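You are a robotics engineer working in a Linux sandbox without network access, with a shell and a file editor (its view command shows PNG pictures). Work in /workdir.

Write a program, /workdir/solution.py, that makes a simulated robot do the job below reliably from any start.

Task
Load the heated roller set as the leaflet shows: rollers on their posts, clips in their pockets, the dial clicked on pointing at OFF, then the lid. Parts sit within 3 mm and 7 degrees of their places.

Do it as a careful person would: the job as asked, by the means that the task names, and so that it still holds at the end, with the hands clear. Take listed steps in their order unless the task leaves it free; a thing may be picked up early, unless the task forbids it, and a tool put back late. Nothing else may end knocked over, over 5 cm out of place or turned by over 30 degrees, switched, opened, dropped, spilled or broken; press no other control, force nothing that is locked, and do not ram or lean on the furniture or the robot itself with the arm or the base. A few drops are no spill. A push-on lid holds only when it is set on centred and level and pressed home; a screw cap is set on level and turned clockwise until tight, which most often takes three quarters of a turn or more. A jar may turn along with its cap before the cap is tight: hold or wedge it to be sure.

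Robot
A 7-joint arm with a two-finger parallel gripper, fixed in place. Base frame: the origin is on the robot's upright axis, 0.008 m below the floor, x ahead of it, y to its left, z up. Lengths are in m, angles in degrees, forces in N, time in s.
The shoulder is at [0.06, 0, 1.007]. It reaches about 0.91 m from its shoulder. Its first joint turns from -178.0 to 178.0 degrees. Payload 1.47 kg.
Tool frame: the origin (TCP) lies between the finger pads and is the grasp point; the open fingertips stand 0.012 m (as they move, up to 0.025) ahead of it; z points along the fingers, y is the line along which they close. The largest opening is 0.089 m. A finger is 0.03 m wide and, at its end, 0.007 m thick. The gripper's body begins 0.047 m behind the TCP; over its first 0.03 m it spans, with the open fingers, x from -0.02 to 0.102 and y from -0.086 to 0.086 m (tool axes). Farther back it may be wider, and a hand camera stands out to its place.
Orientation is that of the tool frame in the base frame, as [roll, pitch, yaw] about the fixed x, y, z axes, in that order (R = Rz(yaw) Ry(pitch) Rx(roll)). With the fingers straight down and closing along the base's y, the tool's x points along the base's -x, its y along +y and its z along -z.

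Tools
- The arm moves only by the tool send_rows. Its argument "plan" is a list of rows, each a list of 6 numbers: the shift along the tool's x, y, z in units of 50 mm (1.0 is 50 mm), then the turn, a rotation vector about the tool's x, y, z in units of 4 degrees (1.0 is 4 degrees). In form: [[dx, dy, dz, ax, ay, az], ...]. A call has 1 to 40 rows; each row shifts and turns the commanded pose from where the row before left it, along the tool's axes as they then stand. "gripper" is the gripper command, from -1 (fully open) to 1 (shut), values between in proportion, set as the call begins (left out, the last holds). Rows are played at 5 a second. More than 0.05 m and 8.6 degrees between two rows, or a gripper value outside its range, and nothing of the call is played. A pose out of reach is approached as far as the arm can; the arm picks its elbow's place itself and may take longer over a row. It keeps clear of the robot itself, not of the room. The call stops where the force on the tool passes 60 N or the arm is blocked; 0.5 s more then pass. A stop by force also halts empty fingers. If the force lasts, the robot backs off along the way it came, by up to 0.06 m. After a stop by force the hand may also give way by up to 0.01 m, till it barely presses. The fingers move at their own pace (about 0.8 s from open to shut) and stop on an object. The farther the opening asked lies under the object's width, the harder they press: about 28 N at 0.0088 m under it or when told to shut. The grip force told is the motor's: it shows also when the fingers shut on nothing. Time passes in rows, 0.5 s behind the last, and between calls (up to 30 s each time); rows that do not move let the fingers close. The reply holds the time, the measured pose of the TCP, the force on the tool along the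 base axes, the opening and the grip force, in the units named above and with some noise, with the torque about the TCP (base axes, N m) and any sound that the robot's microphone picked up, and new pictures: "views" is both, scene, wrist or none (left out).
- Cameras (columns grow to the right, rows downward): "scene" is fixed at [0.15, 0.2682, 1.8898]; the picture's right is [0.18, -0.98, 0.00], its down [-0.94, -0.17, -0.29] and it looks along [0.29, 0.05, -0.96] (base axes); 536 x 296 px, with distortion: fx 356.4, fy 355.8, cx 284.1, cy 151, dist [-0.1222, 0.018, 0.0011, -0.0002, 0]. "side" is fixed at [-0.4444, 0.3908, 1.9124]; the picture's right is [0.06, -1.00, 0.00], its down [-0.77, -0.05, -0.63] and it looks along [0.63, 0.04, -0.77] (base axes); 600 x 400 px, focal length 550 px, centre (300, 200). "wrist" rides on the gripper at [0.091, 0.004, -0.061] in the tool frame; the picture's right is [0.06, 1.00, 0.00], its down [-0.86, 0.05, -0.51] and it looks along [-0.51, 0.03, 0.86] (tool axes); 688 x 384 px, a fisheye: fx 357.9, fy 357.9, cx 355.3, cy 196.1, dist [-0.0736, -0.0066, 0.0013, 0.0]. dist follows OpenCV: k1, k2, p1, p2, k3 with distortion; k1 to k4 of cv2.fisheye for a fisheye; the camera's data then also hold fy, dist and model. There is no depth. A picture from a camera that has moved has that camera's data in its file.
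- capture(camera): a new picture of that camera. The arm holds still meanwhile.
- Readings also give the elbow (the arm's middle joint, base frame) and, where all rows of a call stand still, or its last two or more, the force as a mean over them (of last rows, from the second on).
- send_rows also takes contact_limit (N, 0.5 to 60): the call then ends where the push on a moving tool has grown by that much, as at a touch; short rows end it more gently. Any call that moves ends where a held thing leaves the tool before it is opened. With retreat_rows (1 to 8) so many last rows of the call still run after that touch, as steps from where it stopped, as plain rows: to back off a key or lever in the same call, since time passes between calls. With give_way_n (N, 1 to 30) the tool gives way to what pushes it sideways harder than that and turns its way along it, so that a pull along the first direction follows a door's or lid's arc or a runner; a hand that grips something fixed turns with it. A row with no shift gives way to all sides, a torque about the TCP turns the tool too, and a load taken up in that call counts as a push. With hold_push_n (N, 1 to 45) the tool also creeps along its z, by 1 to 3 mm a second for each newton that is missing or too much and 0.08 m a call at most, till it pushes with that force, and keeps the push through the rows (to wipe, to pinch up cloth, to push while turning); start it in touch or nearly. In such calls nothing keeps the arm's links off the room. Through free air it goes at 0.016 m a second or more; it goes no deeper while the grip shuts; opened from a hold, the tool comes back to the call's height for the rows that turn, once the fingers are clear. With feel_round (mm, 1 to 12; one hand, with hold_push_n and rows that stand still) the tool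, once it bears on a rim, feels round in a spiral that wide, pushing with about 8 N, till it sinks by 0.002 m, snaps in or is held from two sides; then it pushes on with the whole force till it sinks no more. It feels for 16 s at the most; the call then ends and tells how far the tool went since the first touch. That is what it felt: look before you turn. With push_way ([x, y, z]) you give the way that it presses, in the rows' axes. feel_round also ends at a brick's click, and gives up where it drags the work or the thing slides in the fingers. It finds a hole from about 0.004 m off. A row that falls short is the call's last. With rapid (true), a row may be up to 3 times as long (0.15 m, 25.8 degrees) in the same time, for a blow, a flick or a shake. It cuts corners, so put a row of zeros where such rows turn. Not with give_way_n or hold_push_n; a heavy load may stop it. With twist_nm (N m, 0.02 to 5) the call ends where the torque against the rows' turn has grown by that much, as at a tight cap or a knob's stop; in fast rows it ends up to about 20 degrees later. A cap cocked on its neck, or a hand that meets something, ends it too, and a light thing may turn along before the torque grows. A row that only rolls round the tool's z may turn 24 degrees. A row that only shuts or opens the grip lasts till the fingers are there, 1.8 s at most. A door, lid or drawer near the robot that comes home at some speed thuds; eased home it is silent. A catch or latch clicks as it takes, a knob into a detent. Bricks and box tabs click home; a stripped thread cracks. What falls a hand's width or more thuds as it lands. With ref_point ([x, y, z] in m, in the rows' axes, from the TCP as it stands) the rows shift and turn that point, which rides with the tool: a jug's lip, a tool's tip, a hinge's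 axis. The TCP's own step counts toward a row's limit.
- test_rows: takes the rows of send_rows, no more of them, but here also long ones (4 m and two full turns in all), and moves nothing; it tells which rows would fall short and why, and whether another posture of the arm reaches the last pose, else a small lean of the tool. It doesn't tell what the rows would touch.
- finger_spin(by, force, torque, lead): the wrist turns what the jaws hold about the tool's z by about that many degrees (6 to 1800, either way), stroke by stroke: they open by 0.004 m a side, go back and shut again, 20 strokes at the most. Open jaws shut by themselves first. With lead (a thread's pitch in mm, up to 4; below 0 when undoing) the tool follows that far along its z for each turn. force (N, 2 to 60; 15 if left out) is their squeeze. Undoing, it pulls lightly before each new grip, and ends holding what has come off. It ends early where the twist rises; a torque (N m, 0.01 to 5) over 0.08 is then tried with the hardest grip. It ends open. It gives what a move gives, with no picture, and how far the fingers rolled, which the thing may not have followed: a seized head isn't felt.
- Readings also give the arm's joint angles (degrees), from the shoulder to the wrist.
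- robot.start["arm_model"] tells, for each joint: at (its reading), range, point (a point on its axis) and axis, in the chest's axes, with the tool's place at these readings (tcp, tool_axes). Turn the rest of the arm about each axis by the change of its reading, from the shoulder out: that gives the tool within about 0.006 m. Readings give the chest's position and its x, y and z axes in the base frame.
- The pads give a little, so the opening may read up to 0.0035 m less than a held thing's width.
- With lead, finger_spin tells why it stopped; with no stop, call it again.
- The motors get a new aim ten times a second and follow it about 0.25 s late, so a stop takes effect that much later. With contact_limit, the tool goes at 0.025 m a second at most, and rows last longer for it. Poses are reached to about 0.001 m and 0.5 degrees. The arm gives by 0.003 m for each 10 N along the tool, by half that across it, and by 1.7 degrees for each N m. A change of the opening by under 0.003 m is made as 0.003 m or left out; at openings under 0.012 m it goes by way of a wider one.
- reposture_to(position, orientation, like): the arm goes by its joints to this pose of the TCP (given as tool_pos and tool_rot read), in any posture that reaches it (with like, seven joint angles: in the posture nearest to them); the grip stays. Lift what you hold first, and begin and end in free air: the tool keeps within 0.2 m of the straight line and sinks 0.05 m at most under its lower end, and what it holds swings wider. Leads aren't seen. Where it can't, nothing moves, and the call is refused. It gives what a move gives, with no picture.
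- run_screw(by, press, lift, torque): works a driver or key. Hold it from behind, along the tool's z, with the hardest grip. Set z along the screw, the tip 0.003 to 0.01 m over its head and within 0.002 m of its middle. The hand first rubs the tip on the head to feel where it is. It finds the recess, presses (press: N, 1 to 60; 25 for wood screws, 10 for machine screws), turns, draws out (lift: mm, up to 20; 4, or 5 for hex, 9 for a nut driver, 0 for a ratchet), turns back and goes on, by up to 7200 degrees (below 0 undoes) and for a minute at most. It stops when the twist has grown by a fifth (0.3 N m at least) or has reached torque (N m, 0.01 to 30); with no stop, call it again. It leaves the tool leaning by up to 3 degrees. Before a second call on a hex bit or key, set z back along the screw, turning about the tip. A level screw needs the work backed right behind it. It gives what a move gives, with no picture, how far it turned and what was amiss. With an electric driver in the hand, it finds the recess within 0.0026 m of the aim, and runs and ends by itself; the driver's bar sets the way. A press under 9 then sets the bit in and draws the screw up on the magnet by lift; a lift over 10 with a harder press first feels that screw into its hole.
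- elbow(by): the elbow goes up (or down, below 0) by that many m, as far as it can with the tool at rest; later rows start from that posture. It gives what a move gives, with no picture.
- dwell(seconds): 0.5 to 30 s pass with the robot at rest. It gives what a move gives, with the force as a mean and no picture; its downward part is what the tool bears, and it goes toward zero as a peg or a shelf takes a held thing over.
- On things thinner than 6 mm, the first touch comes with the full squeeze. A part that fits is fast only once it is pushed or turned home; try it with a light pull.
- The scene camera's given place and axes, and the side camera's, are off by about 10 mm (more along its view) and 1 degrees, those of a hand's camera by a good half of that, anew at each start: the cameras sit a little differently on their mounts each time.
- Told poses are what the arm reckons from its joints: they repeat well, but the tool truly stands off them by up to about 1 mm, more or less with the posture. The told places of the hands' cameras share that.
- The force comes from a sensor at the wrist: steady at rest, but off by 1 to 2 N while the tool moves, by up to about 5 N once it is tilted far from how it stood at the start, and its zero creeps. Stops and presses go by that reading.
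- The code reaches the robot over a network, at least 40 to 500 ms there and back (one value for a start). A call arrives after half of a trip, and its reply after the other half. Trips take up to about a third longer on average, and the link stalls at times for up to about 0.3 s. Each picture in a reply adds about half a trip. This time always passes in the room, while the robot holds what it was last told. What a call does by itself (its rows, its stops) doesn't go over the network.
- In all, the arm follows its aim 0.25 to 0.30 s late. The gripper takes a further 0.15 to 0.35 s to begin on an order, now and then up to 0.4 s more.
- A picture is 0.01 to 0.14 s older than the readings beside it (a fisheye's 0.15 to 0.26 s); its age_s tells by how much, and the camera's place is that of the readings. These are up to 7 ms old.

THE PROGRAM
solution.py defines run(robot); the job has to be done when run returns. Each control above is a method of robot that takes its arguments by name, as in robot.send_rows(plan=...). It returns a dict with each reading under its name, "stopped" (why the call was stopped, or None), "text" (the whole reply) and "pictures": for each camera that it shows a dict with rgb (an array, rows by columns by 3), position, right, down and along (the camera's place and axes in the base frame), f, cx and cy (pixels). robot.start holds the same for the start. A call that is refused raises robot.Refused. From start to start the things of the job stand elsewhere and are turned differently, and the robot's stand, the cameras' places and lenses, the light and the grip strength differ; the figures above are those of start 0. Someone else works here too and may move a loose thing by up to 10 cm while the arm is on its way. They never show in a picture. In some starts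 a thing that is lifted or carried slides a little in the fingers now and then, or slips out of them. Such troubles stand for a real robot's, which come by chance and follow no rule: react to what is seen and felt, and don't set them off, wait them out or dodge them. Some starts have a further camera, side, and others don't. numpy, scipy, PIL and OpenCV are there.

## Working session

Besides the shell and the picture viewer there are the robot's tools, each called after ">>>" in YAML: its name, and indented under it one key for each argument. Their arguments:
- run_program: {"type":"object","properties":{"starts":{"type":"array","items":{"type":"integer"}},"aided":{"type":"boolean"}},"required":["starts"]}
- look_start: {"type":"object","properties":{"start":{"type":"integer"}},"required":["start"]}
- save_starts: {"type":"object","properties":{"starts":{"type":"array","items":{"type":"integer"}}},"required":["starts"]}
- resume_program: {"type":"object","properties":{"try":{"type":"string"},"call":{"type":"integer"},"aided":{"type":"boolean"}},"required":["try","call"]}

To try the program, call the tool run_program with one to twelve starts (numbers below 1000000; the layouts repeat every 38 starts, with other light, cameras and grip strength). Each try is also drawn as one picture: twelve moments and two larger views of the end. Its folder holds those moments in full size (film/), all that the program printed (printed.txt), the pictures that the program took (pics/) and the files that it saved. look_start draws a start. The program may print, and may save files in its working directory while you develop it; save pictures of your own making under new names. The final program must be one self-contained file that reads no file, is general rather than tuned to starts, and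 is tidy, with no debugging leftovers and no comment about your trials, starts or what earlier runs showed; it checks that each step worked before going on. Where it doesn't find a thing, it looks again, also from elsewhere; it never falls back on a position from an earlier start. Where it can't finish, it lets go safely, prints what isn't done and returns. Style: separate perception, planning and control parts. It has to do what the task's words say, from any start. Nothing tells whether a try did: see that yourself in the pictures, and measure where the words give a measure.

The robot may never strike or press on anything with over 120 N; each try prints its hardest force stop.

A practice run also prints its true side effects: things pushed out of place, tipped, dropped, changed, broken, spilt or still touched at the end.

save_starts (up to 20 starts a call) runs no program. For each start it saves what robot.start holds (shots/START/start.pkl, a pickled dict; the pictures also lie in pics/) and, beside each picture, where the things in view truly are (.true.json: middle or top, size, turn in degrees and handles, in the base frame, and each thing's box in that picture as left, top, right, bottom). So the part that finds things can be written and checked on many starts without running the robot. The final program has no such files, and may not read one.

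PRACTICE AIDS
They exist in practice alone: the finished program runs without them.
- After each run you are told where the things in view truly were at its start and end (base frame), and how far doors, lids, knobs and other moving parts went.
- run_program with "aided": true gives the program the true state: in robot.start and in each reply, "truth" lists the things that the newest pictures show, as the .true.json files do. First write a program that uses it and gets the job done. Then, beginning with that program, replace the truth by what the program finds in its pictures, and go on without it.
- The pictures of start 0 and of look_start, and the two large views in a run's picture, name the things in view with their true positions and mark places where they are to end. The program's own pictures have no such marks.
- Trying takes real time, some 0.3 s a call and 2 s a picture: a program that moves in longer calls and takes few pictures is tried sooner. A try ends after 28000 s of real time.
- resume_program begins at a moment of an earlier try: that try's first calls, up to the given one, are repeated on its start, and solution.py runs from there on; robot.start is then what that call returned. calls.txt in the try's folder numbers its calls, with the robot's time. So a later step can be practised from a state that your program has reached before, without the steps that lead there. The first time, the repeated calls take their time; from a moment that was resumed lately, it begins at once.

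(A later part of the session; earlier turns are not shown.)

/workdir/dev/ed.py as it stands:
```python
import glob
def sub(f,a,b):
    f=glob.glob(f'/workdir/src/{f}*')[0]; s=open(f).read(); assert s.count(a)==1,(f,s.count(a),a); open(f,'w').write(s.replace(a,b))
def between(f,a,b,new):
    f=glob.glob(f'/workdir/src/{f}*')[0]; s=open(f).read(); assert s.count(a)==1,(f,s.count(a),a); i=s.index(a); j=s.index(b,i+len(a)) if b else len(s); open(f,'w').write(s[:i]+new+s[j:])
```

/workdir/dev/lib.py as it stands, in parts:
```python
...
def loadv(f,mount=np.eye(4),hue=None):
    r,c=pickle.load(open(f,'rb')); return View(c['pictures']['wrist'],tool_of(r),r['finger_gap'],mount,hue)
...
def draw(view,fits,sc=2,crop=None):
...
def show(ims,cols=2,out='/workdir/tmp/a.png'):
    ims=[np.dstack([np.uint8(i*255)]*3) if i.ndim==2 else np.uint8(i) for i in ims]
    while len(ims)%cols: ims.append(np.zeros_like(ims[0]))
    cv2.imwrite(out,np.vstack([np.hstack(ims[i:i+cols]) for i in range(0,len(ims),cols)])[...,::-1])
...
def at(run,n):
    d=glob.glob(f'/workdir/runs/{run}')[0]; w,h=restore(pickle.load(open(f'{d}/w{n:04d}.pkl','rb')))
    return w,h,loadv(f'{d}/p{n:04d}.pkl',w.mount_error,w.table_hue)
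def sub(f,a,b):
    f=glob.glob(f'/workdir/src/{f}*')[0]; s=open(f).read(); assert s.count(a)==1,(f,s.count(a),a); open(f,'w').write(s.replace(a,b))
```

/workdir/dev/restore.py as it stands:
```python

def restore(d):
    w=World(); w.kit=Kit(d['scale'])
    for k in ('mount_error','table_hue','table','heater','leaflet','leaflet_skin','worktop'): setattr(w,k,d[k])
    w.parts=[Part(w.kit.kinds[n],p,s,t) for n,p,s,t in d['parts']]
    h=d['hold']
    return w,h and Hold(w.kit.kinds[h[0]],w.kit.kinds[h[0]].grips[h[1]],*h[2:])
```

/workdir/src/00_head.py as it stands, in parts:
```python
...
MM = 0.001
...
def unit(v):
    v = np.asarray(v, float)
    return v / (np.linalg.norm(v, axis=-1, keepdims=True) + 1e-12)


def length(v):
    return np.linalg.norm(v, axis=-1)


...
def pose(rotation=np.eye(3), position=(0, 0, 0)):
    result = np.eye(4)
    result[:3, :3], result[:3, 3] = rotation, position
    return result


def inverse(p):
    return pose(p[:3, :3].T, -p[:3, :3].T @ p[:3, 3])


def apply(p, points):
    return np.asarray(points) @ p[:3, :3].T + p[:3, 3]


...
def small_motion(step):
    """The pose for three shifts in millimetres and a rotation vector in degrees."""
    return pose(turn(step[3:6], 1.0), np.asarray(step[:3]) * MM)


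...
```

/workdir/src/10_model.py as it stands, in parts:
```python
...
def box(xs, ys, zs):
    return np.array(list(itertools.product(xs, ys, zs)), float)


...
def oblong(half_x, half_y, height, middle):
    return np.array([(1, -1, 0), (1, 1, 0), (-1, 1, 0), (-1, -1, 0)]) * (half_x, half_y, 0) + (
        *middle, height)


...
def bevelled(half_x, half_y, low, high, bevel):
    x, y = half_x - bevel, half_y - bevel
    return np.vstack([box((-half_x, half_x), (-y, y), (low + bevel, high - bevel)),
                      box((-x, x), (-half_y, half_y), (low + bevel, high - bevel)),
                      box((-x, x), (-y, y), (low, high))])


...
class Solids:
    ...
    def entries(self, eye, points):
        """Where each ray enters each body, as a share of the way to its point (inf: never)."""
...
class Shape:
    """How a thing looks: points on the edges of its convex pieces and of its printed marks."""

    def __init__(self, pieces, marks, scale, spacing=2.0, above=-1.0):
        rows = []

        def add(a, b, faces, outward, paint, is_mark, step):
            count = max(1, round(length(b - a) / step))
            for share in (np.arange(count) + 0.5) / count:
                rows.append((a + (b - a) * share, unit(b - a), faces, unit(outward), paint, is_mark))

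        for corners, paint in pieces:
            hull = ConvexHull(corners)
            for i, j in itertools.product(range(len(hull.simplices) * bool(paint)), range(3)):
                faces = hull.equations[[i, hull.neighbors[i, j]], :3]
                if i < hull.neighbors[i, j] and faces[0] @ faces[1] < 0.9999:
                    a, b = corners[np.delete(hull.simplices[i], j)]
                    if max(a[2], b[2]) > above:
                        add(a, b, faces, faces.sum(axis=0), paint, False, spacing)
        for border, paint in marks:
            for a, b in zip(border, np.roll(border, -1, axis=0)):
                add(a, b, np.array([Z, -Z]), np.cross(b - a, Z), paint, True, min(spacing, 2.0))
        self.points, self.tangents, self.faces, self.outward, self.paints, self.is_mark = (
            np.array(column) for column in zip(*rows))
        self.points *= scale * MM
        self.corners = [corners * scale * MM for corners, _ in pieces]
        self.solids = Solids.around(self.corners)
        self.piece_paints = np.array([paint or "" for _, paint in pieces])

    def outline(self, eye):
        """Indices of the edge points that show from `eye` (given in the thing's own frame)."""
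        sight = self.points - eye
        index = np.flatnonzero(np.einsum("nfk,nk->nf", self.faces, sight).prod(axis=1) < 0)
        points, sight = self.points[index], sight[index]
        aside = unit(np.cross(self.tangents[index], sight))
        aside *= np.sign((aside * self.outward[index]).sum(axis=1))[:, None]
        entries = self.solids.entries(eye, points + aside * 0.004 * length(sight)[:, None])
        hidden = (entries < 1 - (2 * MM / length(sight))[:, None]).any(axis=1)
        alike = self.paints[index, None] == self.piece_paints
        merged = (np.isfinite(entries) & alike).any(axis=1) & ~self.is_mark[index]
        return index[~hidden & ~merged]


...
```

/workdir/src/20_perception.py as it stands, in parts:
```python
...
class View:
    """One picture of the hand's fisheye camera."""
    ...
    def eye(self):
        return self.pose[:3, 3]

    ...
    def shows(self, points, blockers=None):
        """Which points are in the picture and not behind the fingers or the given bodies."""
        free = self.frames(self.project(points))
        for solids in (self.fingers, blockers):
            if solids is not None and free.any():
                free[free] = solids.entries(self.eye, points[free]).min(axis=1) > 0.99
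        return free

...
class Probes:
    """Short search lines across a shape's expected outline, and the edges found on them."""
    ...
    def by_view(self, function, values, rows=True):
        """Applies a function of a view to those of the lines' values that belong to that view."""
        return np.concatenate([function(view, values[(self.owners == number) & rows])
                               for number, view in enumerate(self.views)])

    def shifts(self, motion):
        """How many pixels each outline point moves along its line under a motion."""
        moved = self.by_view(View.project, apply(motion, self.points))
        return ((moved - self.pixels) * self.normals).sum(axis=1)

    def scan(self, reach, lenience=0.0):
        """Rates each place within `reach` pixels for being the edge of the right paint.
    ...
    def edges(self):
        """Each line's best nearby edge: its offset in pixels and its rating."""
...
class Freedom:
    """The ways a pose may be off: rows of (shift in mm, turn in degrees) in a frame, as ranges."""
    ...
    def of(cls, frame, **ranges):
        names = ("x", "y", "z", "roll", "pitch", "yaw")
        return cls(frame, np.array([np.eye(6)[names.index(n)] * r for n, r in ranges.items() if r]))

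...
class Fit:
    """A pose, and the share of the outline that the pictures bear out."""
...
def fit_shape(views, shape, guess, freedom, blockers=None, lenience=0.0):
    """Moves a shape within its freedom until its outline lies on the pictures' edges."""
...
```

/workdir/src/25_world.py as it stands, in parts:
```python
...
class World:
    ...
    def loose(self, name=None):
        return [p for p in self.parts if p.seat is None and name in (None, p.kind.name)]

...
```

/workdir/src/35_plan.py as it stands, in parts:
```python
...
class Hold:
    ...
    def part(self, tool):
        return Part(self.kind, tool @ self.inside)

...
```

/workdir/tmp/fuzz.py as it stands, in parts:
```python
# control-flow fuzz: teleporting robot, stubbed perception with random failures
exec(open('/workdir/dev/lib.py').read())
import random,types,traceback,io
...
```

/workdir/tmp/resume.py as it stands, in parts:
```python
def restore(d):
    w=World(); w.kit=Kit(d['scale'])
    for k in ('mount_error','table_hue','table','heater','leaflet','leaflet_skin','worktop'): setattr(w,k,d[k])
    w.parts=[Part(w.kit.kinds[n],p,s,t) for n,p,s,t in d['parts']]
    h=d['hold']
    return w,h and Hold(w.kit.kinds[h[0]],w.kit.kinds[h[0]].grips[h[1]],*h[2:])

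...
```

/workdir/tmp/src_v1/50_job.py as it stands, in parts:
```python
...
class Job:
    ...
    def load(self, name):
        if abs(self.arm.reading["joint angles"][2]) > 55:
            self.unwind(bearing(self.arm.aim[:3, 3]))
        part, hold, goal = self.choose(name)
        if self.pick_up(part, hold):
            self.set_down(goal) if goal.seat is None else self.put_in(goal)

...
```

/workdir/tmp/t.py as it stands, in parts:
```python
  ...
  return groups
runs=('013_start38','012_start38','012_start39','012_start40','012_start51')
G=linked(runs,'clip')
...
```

View /workdir/runs/017_start38/film.png

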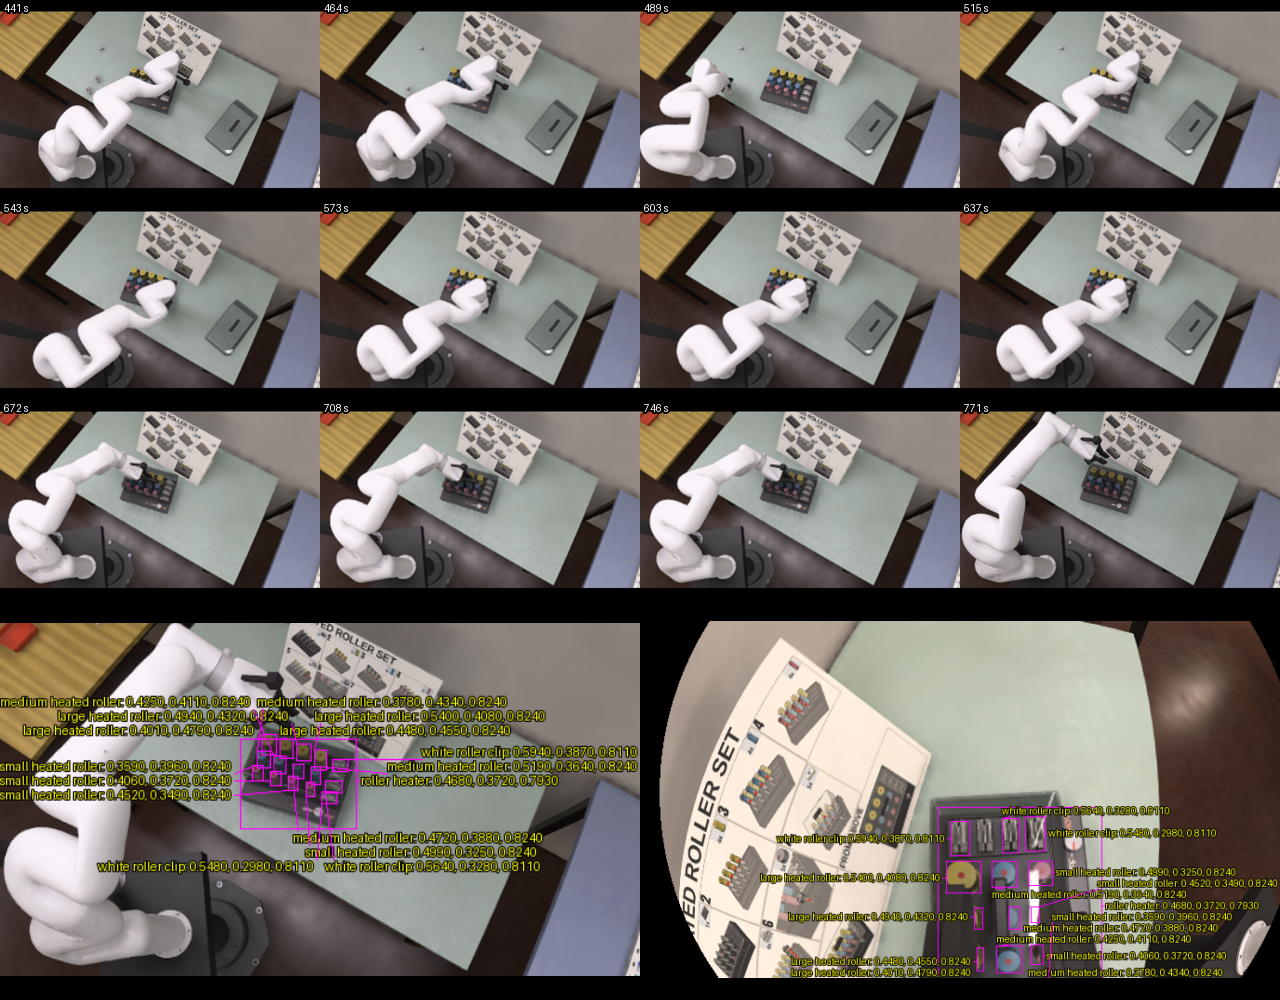

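```bash
cd /workdir && grep -E '^  #(5[4-9]|6[0-9]|7[0-7]|11[5-9]|12[0-8]|18[0-9]|19[0-1]) ' runs/017_start38/log.txt | sed 's/q=\[[^]]*\]//; s/stopped in row/ST/' | cut -c1-190; python tmp/f.py 2 1 017_start38:116 017_start38:121:held 017_start38:121:heater 017_start38:190:seated
```

```text
  #54 t=549.7 send3 {'contact_limit': 3} p=[0.5146, 0.2562, 0.8367] r=[180.0, -9.6, 128.2] F=[-0.4, -0.1, 0.1] gap=0.0243 g=28.1   
  #55 t=550.5 send1 {'contact_limit': 3} p=[0.5143, 0.2546, 0.8343] r=[180.0, -9.6, 128.7] F=[-0.2, -0.2, 0.0] gap=0.0243 g=27.7   
  #56 t=551.4 send1 {'contact_limit': 3} p=[0.5149, 0.2559, 0.8311] r=[180.0, -9.6, 128.7] F=[-0.3, -0.1, -0.1] gap=0.0243 g=28.0   
  #57 t=553.7 send8 {'contact_limit': 3} p=[0.5146, 0.2552, 0.8226] r=[180.0, -9.7, 128.3] F=[-0.4, 1.2, -0.5] gap=0.0243 g=27.9   
  #58 t=555.4 send3 {'gripper': 0.29} p=[0.5148, 0.2547, 0.8225] r=[180.0, -9.7, 128.3] F=[-0.3, 0.09, -0.3] gap=0.0315 g=0.0   
  #59 t=557.4 send7  p=[0.5141, 0.2547, 0.8679] r=[179.9, -9.7, 128.2] F=[-0.29, -0.47, -0.33] gap=0.0315 g=0.0   
  #60 picture ['wrist']
  #61 t=562.3 send19 {'gripper': 1.0} p=[0.5116, 0.2586, 0.8852] r=[-179.9, 0.0, 29.7] F=[-0.2, -0.3, -0.2] gap=0.0 g=22.7   
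  #62 t=564.7 send9 {'contact_limit': 5} p=[0.5118, 0.2584, 0.8528] r=[-179.9, 0.0, 29.7] F=[-0.18, -0.38, -0.27] gap=0.0 g=22.8   
  #63 t=568.3 send16 {'contact_limit': 4} p=[0.5114, 0.2588, 0.8342] r=[-179.9, 0.0, 29.7] F=[-0.3, -0.3, 0.3] gap=0.0 g=22.8  ST 15: the force on the tool changed by as much as was ask 
  #64 t=569.8 send4  p=[0.5121, 0.2593, 0.8341] r=[-179.9, -0.1, 29.7] F=[-0.74, -0.74, 3.47] gap=0.0 g=22.1   
  #65 t=571.3 send4  p=[0.5121, 0.2593, 0.834] r=[-179.9, -0.1, 29.8] F=[-2.31, -0.63, 6.92] gap=0.0 g=22.3   
  #66 t=572.8 send4  p=[0.5122, 0.2594, 0.834] r=[-179.9, -0.1, 29.8] F=[-4.0, -1.6, 10.59] gap=0.0 g=22.6   
  #67 t=574.2 send4  p=[0.5121, 0.2595, 0.8339] r=[-179.9, -0.2, 29.8] F=[-4.01, -2.36, 13.65] gap=0.0 g=21.9   
  #68 t=575.7 send4  p=[0.5121, 0.2595, 0.8339] r=[-180.0, -0.2, 29.8] F=[-5.62, -3.35, 17.29] gap=0.0 g=21.9   
  #69 t=577.2 send4  p=[0.5121, 0.2596, 0.8338] r=[179.9, -0.2, 30.1] F=[-6.6, -2.76, 20.31] gap=0.0 g=22.0   
  #70 t=578.6 send4  p=[0.512, 0.2596, 0.8338] r=[179.8, -0.3, 30.1] F=[-6.64, -3.63, 23.23] gap=0.0 g=22.2   
  #71 t=580.1 send4  p=[0.5119, 0.2596, 0.8337] r=[179.8, -0.5, 30.1] F=[-6.16, -3.25, 25.67] gap=0.0 g=21.7   
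  #72 t=581.6 send4  p=[0.5119, 0.2596, 0.8337] r=[179.8, -0.5, 30.1] F=[-7.46, -3.94, 29.08] gap=0.0 g=22.5   
  #73 t=583.1 send4  p=[0.5119, 0.2596, 0.8336] r=[179.7, -0.6, 30.1] F=[-7.88, -4.92, 32.35] gap=0.0 g=22.0   
  #74 t=584.5 send4  p=[0.5118, 0.2596, 0.8336] r=[179.8, -0.7, 30.1] F=[-7.8, -4.1, 33.75] gap=0.0 g=21.6   
  #75 t=586.0 send4  p=[0.5117, 0.2596, 0.8336] r=[179.7, -0.9, 30.1] F=[-7.68, -4.81, 36.8] gap=0.0 g=22.0   
  #76 t=587.9 send6  p=[0.5082, 0.2572, 0.8339] r=[179.9, -0.4, 30.0] F=[1.5, 0.9, 4.8] gap=0.0 g=22.0   
  #77 t=589.8 send6 {'gripper': 0.21} p=[0.5065, 0.256, 0.8495] r=[179.8, 0.2, 30.0] F=[-0.01, -0.36, -0.24] gap=0.0348 g=0.0   
  #115 t=655.8 send20 {'gripper': 0.29} p=[0.8815, 0.0716, 0.8878] r=[180.0, -49.7, 39.4] F=[0.05, -0.21, -0.47] gap=0.0321 g=0.1   
  #116 picture ['wrist']
  #117 t=657.0 send1  p=[0.8773, 0.0703, 0.8887] r=[179.9, -50.4, 39.4] F=[0.2, 0.1, -0.2] gap=0.0321 g=0.1   
  #118 t=659.1 send7 {'contact_limit': 4} p=[0.8773, 0.0701, 0.8543] r=[179.9, -50.4, 39.5] F=[0.2, 0.1, 0.2] gap=0.0321 g=0.0   
  #119 t=661.0 send3 {'gripper': 1.0} p=[0.8773, 0.0704, 0.854] r=[179.8, -50.5, 39.6] F=[0.15, 0.02, 0.07] gap=0.0156 g=28.1   
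  #120 t=668.3 send33  p=[0.4698, 0.3943, 0.9713] r=[-179.3, -50.1, -27.7] F=[-0.1, 0.34, -3.27] gap=0.0156 g=28.2   
  #121 picture ['wrist']
  #122 t=672.3 send15 {'contact_limit': 3} p=[0.4684, 0.3952, 0.9144] r=[179.8, -50.5, -26.6] F=[-0.6, -0.1, -3.2] gap=0.0156 g=28.1   
  #123 t=673.1 send1 {'contact_limit': 3} p=[0.4676, 0.3956, 0.9111] r=[179.8, -50.5, -26.6] F=[-0.1, 0.1, -2.9] gap=0.0156 g=28.0   
  #124 t=674.0 send1 {'contact_limit': 3} p=[0.4682, 0.3939, 0.9079] r=[179.8, -50.5, -26.6] F=[-0.1, 0.0, -3.4] gap=0.0156 g=27.9   
  #125 t=675.8 send7 {'contact_limit': 3} p=[0.4687, 0.3947, 0.9055] r=[179.9, -50.5, -26.7] F=[-0.3, 0.2, -3.2] gap=0.0156 g=27.5  ST 6: the force on the tool changed by as much as was aske
  #126 t=676.9 send2  p=[0.4689, 0.3942, 0.9085] r=[-179.8, -50.8, -26.9] F=[-0.3, 0.2, -3.2] gap=0.0156 g=27.7   
  #127 t=677.8 send1 {'contact_limit': 3} p=[0.4663, 0.3959, 0.9073] r=[-179.8, -50.8, -27.3] F=[-0.2, 0.2, -3.1] gap=0.0156 g=28.0   
  #128 t=679.1 send7 {'contact_limit': 3} p=[0.4665, 0.3958, 0.9057] r=[-179.9, -50.7, -27.3] F=[-0.3, 0.2, -3.1] gap=0.0156 g=27.8  ST 3: the force on the tool changed by as much as was ask
  #180 t=755.9 send15 {'contact_limit': 3} p=[0.469, 0.3945, 0.9138] r=[179.7, -52.5, -26.8] F=[-0.3, 0.1, -3.4] gap=0.0156 g=27.9   
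  #181 t=756.8 send1 {'contact_limit': 3} p=[0.4679, 0.3946, 0.9109] r=[179.9, -52.3, -26.5] F=[0.4, 0.3, -3.1] gap=0.0156 g=27.9   
  #182 t=757.7 send1 {'contact_limit': 3} p=[0.4673, 0.3961, 0.9082] r=[179.9, -52.3, -26.9] F=[-0.1, 0.0, -3.2] gap=0.0156 g=28.0   
  #183 t=759.1 send8 {'contact_limit': 3} p=[0.4678, 0.3958, 0.9056] r=[-179.9, -52.6, -27.1] F=[-0.5, 0.1, -3.1] gap=0.0156 g=27.9  ST 4: the force on the tool changed by as much as was ask
  #184 t=760.1 send2  p=[0.468, 0.3957, 0.9082] r=[-179.8, -52.6, -27.2] F=[-0.2, 0.4, -3.4] gap=0.0156 g=27.7   
  #185 t=761.0 send1 {'contact_limit': 3} p=[0.4663, 0.3954, 0.9071] r=[-179.8, -52.6, -26.7] F=[0.0, -0.2, -3.2] gap=0.0156 g=28.0   
  #186 t=763.3 send7 {'contact_limit': 3} p=[0.4658, 0.397, 0.9009] r=[-180.0, -52.0, -26.9] F=[-1.2, 0.4, -2.9] gap=0.0156 g=27.8  ST 7: the force on the tool changed by as much as was aske
  #187 t=764.6 send1 {'contact_limit': 4} p=[0.466, 0.3967, 0.9011] r=[-179.9, -52.0, -27.0] F=[-0.7, 0.7, -3.1] gap=0.0156 g=28.0  ST 1: the force on the tool changed by as much as was aske
  #188 t=766.3 send3 {'gripper': 0.49} p=[0.467, 0.3961, 0.9011] r=[-179.9, -52.0, -27.0] F=[-0.54, 0.22, -0.76] gap=0.0225 g=0.2   
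  #189 t=768.4 send7  p=[0.4669, 0.3961, 0.9459] r=[-179.9, -52.0, -27.0] F=[-0.29, 0.03, -0.29] gap=0.0225 g=0.1   
  #190 picture ['wrist']
  #191 t=771.0 send8  p=[0.466, 0.3968, 1.1197] r=[179.7, -52.2, -26.6] F=[-0.16, -0.06, -0.18] gap=0.0225 g=0.0   
```

View /workdir/tmp/a.png

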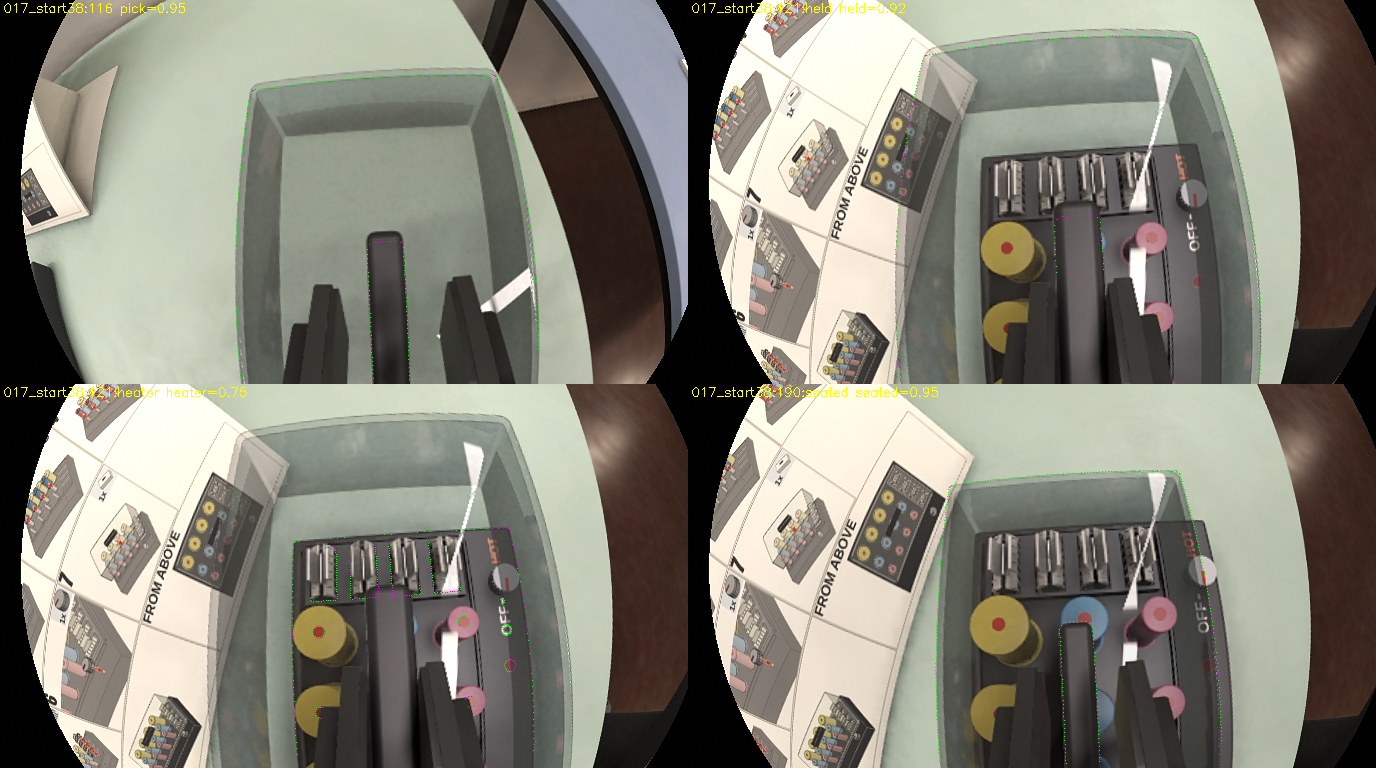

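```bash
cd /workdir && python tmp/f.py 2 4 crop=370,15,540,115 017_start38:121:none 017_start38:116:none crop=340,60,510,160 017_start38:190:none crop=210,70,380,170 017_start38:190:none
```

```text
(no output)
```

View /workdir/tmp/a.png

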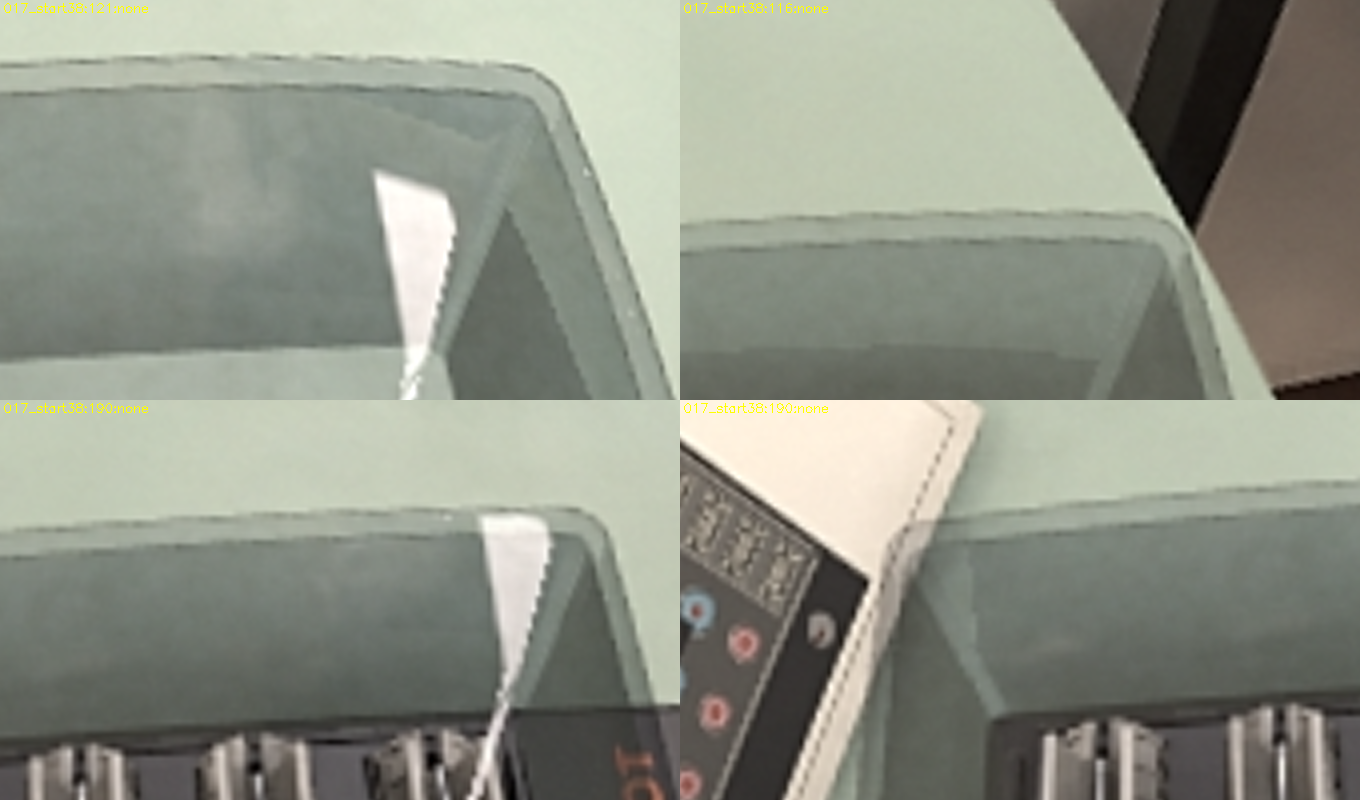

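```bash
cd /workdir && python - <<'E'
exec(open('dev/ed.py').read())
sub('10','''        hidden = (entries <''','''        entries[:, self.piece_paints == "tinted"] = np.inf
        hidden = (entries <''')
E
cat > tmp/lidtune.py <<'E'
exec(open('/workdir/dev/lib.py').read())
from scipy.spatial import cKDTree
P0=dict(px=141.,py=78.3,top=77.,pt=3.,wx=141.,wy=78.3,wt=2.5,wtop=74.,hx=39.5,hy=7.7,htop=97.5)
def make(p,scale,sp=2.0):
    globals().update({'_'+k:v for k,v in p.items()})
    pieces=[(bevelled(_hx,_hy,_top,_htop,2.0),'black'),(bevelled(_px,_py,_top-_pt,_top,.6),'tinted')]
    for s in (1,-1):
        pieces+=[(box((s*_wx,s*(_wx-_wt)),(-_wy+_wt,_wy-_wt),(0,_wtop)),'tinted'),(box((-_wx,_wx),(s*_wy,s*(_wy-_wt)),(0,_wtop)),'tinted')]
    return Shape(pieces,[],scale,sp)
groups=[]
for run in ('012_start38','012_start39','012_start40','012_start51'):
    w,_=restore(pickle.load(open(f'runs/{run}/s0022.pkl','rb'))); lid=w.loose('lid')[0]
    vs=[loadv(f,w.mount_error,w.table_hue) for f in sorted(glob.glob(f'runs/{run}/p00[01]*.pkl'))]
    if run=='012_start38': vs.append(at('017_start38',116)[2])
    vs=[v for v in vs if v.shows(apply(lid.pose,lid.kind.skin)).mean()>.5]
    groups.append([lid.pose,w.kit.scale,vs,(0,1,5)]); print(run,len(vs))
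for n in (121,161):
    w,h,v=at('017_start38',n); groups.append([h.part(v.tool).pose,w.kit.scale,[v],range(6)])
w,h,v=at('017_start38',190); groups.append([w.parts[-1].pose,w.kit.scale,[v],(0,1,5)]); seat=w.parts[-1].pose
p=dict(P0)
for it in range(4):
    rows=[];rhs=[];W=[];nf=sum(len(g[3]) for g in groups);k0=0; ims=[]
    for g in groups:
        place,sc,vs,free=g; S=make(p,sc)
        fr=Freedom.of(place,x=5,y=4,yaw=2) if len(free)==3 else Freedom.of(place@pose(position=.09*Z),x=5,y=2,z=3,pitch=2,roll=1,yaw=1)
        f=fit_shape(vs,S,place,fr,None,.3); print(' ',round(f.support,2),(inverse(place)@f.pose)[:3,3]/MM,end=''); g[0]=place=f.pose
        Pr=Probes(vs,S,place,None,2000); Pr.scan(3,.3); o,r=Pr.edges()
        key=lambda S:np.hstack([S.points/MM,S.outward*.5])
        idx=cKDTree(S.points).query(Pr.own_points)[1]
        J=[]
        for k in p:
            S2=make(dict(p,**{k:p[k]+.01}),sc); j=cKDTree(key(S2)).query(key(S)[idx])[1]; d=S2.points[j]-S.points[idx]; t=S.tangents[idx]; d-=t*(d*t).sum(1)[:,None]; d[length(d)>3e-5]=0
            J.append(((Pr.by_view(View.project,apply(place,Pr.own_points+d))-Pr.pixels)*Pr.normals).sum(1)*100)
        K=np.zeros((nf,len(o)))
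        for k in free: K[k0]=Pr.shifts(place@small_motion(np.eye(6)[k]*.1)@inverse(place))*10; k0+=1
        rows.append(np.vstack([J,K]).T); rhs.append(o); W.append(r)
        Q=Probes(vs[-1:],S,place,None,2000); Q.scan(3,.3); ims.append(draw(vs[-1],[Fit(place,f.support,Q)],1))
    A=np.vstack(rows); b=np.concatenate(rhs); w=np.concatenate(W); x=np.zeros(A.shape[1])
    for sp in (2,1,1,.6,.6,.6):
        Wt=w/(1+((b-A@x)/sp)**2); N=A.T@(A*Wt[:,None])+np.eye(len(x))*3; x=np.linalg.solve(N,A.T@(Wt*b))
    for k,d in zip(p,x): p[k]=round(float(p[k]+d),2)
    print('\n',p,np.median(abs(b)[w>.3]),np.median(abs(b-A@x)[w>.3]))
print(np.sqrt(np.diag(np.linalg.inv(N)))[:11]); print(inverse(seat)@groups[-1][0])
show([ims[0],ims[1],ims[4],ims[6]])
E
python tmp/lidtune.py
```

```text
012_start38 3
012_start39 4
012_start40 4
012_start51 2
  0.73 [-0.341 -0.463  0.   ]  0.7 [-0.053 -1.266  0.   ]  0.71 [-0.188 -0.057  0.   ]  0.79 [0.169 0.033 0.   ]  0.64 [-4.973  0.11   0.359]  0.62 [ 0.326 -0.1    0.184]  0.66 [-0.574 -0.823  0.   ]
 {'px': 140.83, 'py': 78.06, 'top': 76.0, 'pt': -2.83, 'wx': 140.75, 'wy': 78.0, 'wt': 1.26, 'wtop': 75.39, 'hx': 39.2, 'hy': 7.57, 'htop': 98.35} 0.6758328154683113 0.47845742751783926
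  0.69 [-0.015 -0.134  0.   ]  0.7 [0.047 0.069 0.   ]  0.71 [-0.245 -0.03   0.   ]  0.75 [-0.088 -0.035  0.   ]  0.63 [ 3.971  0.057 -0.287]  0.64 [-1.556  0.04  -0.821]  0.61 [2.504 0.062 0.   ]
 {'px': 140.69, 'py': 77.27, 'top': 78.5, 'pt': 1.81, 'wx': 140.4, 'wy': 77.97, 'wt': 1.16, 'wtop': 75.33, 'hx': 39.41, 'hy': 7.59, 'htop': 98.55} 0.6247420758008957 0.555045107962457
  0.8 [0.231 0.117 0.   ]  0.72 [0.062 0.044 0.   ]  0.71 [ 0.269 -0.017  0.   ]  0.79 [ 0.261 -0.307  0.   ]  0.77 [-2.852 -0.035 -0.511]  0.77 [-4.512 -0.002 -0.697]  0.76 [-1.408 -0.015  0.   ]
 {'px': 140.57, 'py': 77.73, 'top': 76.75, 'pt': -2.77, 'wx': 140.35, 'wy': 77.69, 'wt': 0.73, 'wtop': 76.17, 'hx': 39.29, 'hy': 7.54, 'htop': 98.69} 0.6029119119048119 0.48669709298486263
  0.72 [-0.109 -0.057  0.   ]  0.71 [-0.012  0.062  0.   ]  0.69 [-0.127  0.055  0.   ]  0.74 [-0.058  0.051  0.   ]  0.66 [-0.863  0.058 -0.001]  0.67 [0.593 0.039 0.136]  0.59 [1.545 0.053 0.   ]
 {'px': 140.54, 'py': 77.62, 'top': 78.72, 'pt': 2.78, 'wx': 140.39, 'wy': 77.79, 'wt': 0.88, 'wtop': 75.8, 'hx': 39.36, 'hy': 7.59, 'htop': 98.52} 0.603908933699131 0.519246850246773
[0.095 0.068 0.177 0.246 0.051 0.044 0.052 0.096 0.107 0.04  0.254]
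[[ 1.     0.     0.     0.002]
 [-0.     1.     0.    -0.001]
 [ 0.     0.     1.     0.   ]
 [ 0.     0.     0.     1.   ]]
```

View /workdir/tmp/a.png

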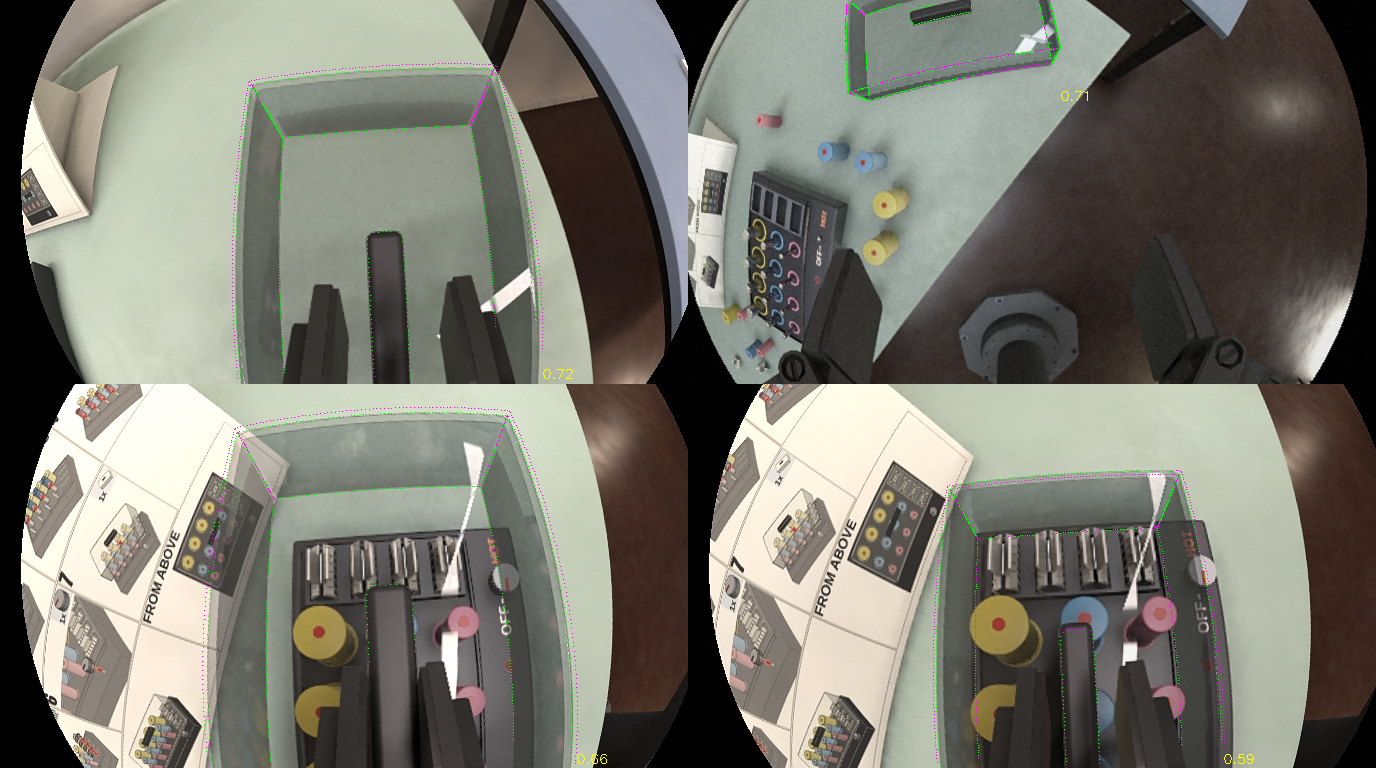

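```bash
cd /workdir && python - <<'E'
exec(open('dev/ed.py').read())
sub('10','spacing=2.0, above=-1.0):\n','spacing=2.0, above=-1.0, lines=()):\n        """`lines`: edges (start, end, normal) of tinted faces that show from one side only."""\n')
sub('10','''        self.points, self.tangents,''','''        for a, b, normal in lines:
            add(a, b, np.array([normal, -Z]), np.cross(b - a, normal), "tinted", True, spacing)
        self.points, self.tangents,''')
s=open('tmp/lidtune.py').read()
i=s.index('P0='); j=s.index('groups=[]')
s=s[:i]+'''P0=dict(px=141.,py=78.3,top=77.,wx=138.,wy=75.3,wtop=74.,wbot=0.,hx=39.5,hy=7.7,htop=97.5)
def make(p,scale,sp=2.0):
    globals().update({'_'+k:v for k,v in p.items()})
    pieces=[(bevelled(_hx,_hy,_top,_htop,2.0),'black'),(np.vstack([bevelled(_px,_py,0,_top,1.5),oblong(_px,_py,0,(0,0))]),'tinted')]
    lo,hi=oblong(_wx,_wy,_wbot,(0,0)),oblong(_wx,_wy,_wtop,(0,0)); lines=[]
    for i in range(4):
        n=np.cross(Z,unit(lo[i]-lo[i-1])); lines+=[(lo[i],lo[i-1],n),(hi[i-1],hi[i],n)]
    return Shape(pieces,[],scale,sp,lines=lines)
'''+s[j:]
open('tmp/lidtune.py','w').write(s)
E
python tmp/lidtune.py
```

```text
012_start38 3
012_start39 4
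012_start40 4
012_start51 2
  0.71 [-0.376 -0.501  0.   ]  0.81 [-0.266 -1.917  0.   ]  0.71 [-0.338 -0.208  0.   ]  0.77 [ 0.13  -0.115  0.   ]  0.69 [-5.848  1.244 -2.127]  0.64 [-2.727 -0.055 -2.373]  0.7 [-0.297 -0.489  0.   ]
 {'px': 140.78, 'py': 77.95, 'top': 77.34, 'wx': 138.57, 'wy': 75.52, 'wtop': 72.0, 'wbot': 3.2, 'hx': 39.41, 'hy': 7.59, 'htop': 98.29} 0.7244476974010468 0.37834203254971926
  0.86 [ 0.224 -0.073  0.   ]  0.84 [0.144 0.466 0.   ]  0.73 [0.197 0.003 0.   ]  0.79 [ 0.247 -0.107  0.   ]  0.96 [ 1.201 -1.037  1.635]  0.98 [-2.212  0.006  1.037]  0.82 [-0.488 -0.212  0.   ]
 {'px': 140.74, 'py': 77.88, 'top': 77.36, 'wx': 138.61, 'wy': 75.41, 'wtop': 71.88, 'wbot': 3.54, 'hx': 39.36, 'hy': 7.59, 'htop': 98.53} 0.37550121173262596 0.3640546865164676
  0.86 [ 0.054 -0.027  0.   ]  0.84 [0.024 0.083 0.   ]  0.73 [0.078 0.01  0.   ]  0.79 [ 0.026 -0.057  0.   ]  0.97 [ 0.214 -0.026  0.212]  0.97 [ 0.142 -0.012  0.219]  0.84 [-0.008 -0.057  0.   ]
 {'px': 140.74, 'py': 77.87, 'top': 77.38, 'wx': 138.61, 'wy': 75.38, 'wtop': 71.9, 'wbot': 3.61, 'hx': 39.36, 'hy': 7.58, 'htop': 98.61} 0.369648315012455 0.3662621516450909
  0.86 [ 0.018 -0.001  0.   ]  0.84 [-0.001  0.013  0.   ]  0.73 [0.009 0.003 0.   ]  0.79 [ 0.002 -0.01   0.   ]  0.97 [ 0.039 -0.001  0.018]  0.97 [ 0.039 -0.001  0.019]  0.84 [ 0.017 -0.001  0.   ]
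 {'px': 140.74, 'py': 77.86, 'top': 77.39, 'wx': 138.6, 'wy': 75.38, 'wtop': 71.92, 'wbot': 3.62, 'hx': 39.36, 'hy': 7.58, 'htop': 98.62} 0.37089015543460846 0.3659335605340491
[0.065 0.049 0.106 0.086 0.06  0.129 0.171 0.106 0.039 0.254 0.066]
[[ 1.    -0.     0.    -0.001]
 [ 0.     1.     0.    -0.001]
 [ 0.     0.     1.     0.   ]
 [ 0.     0.     0.     1.   ]]
```

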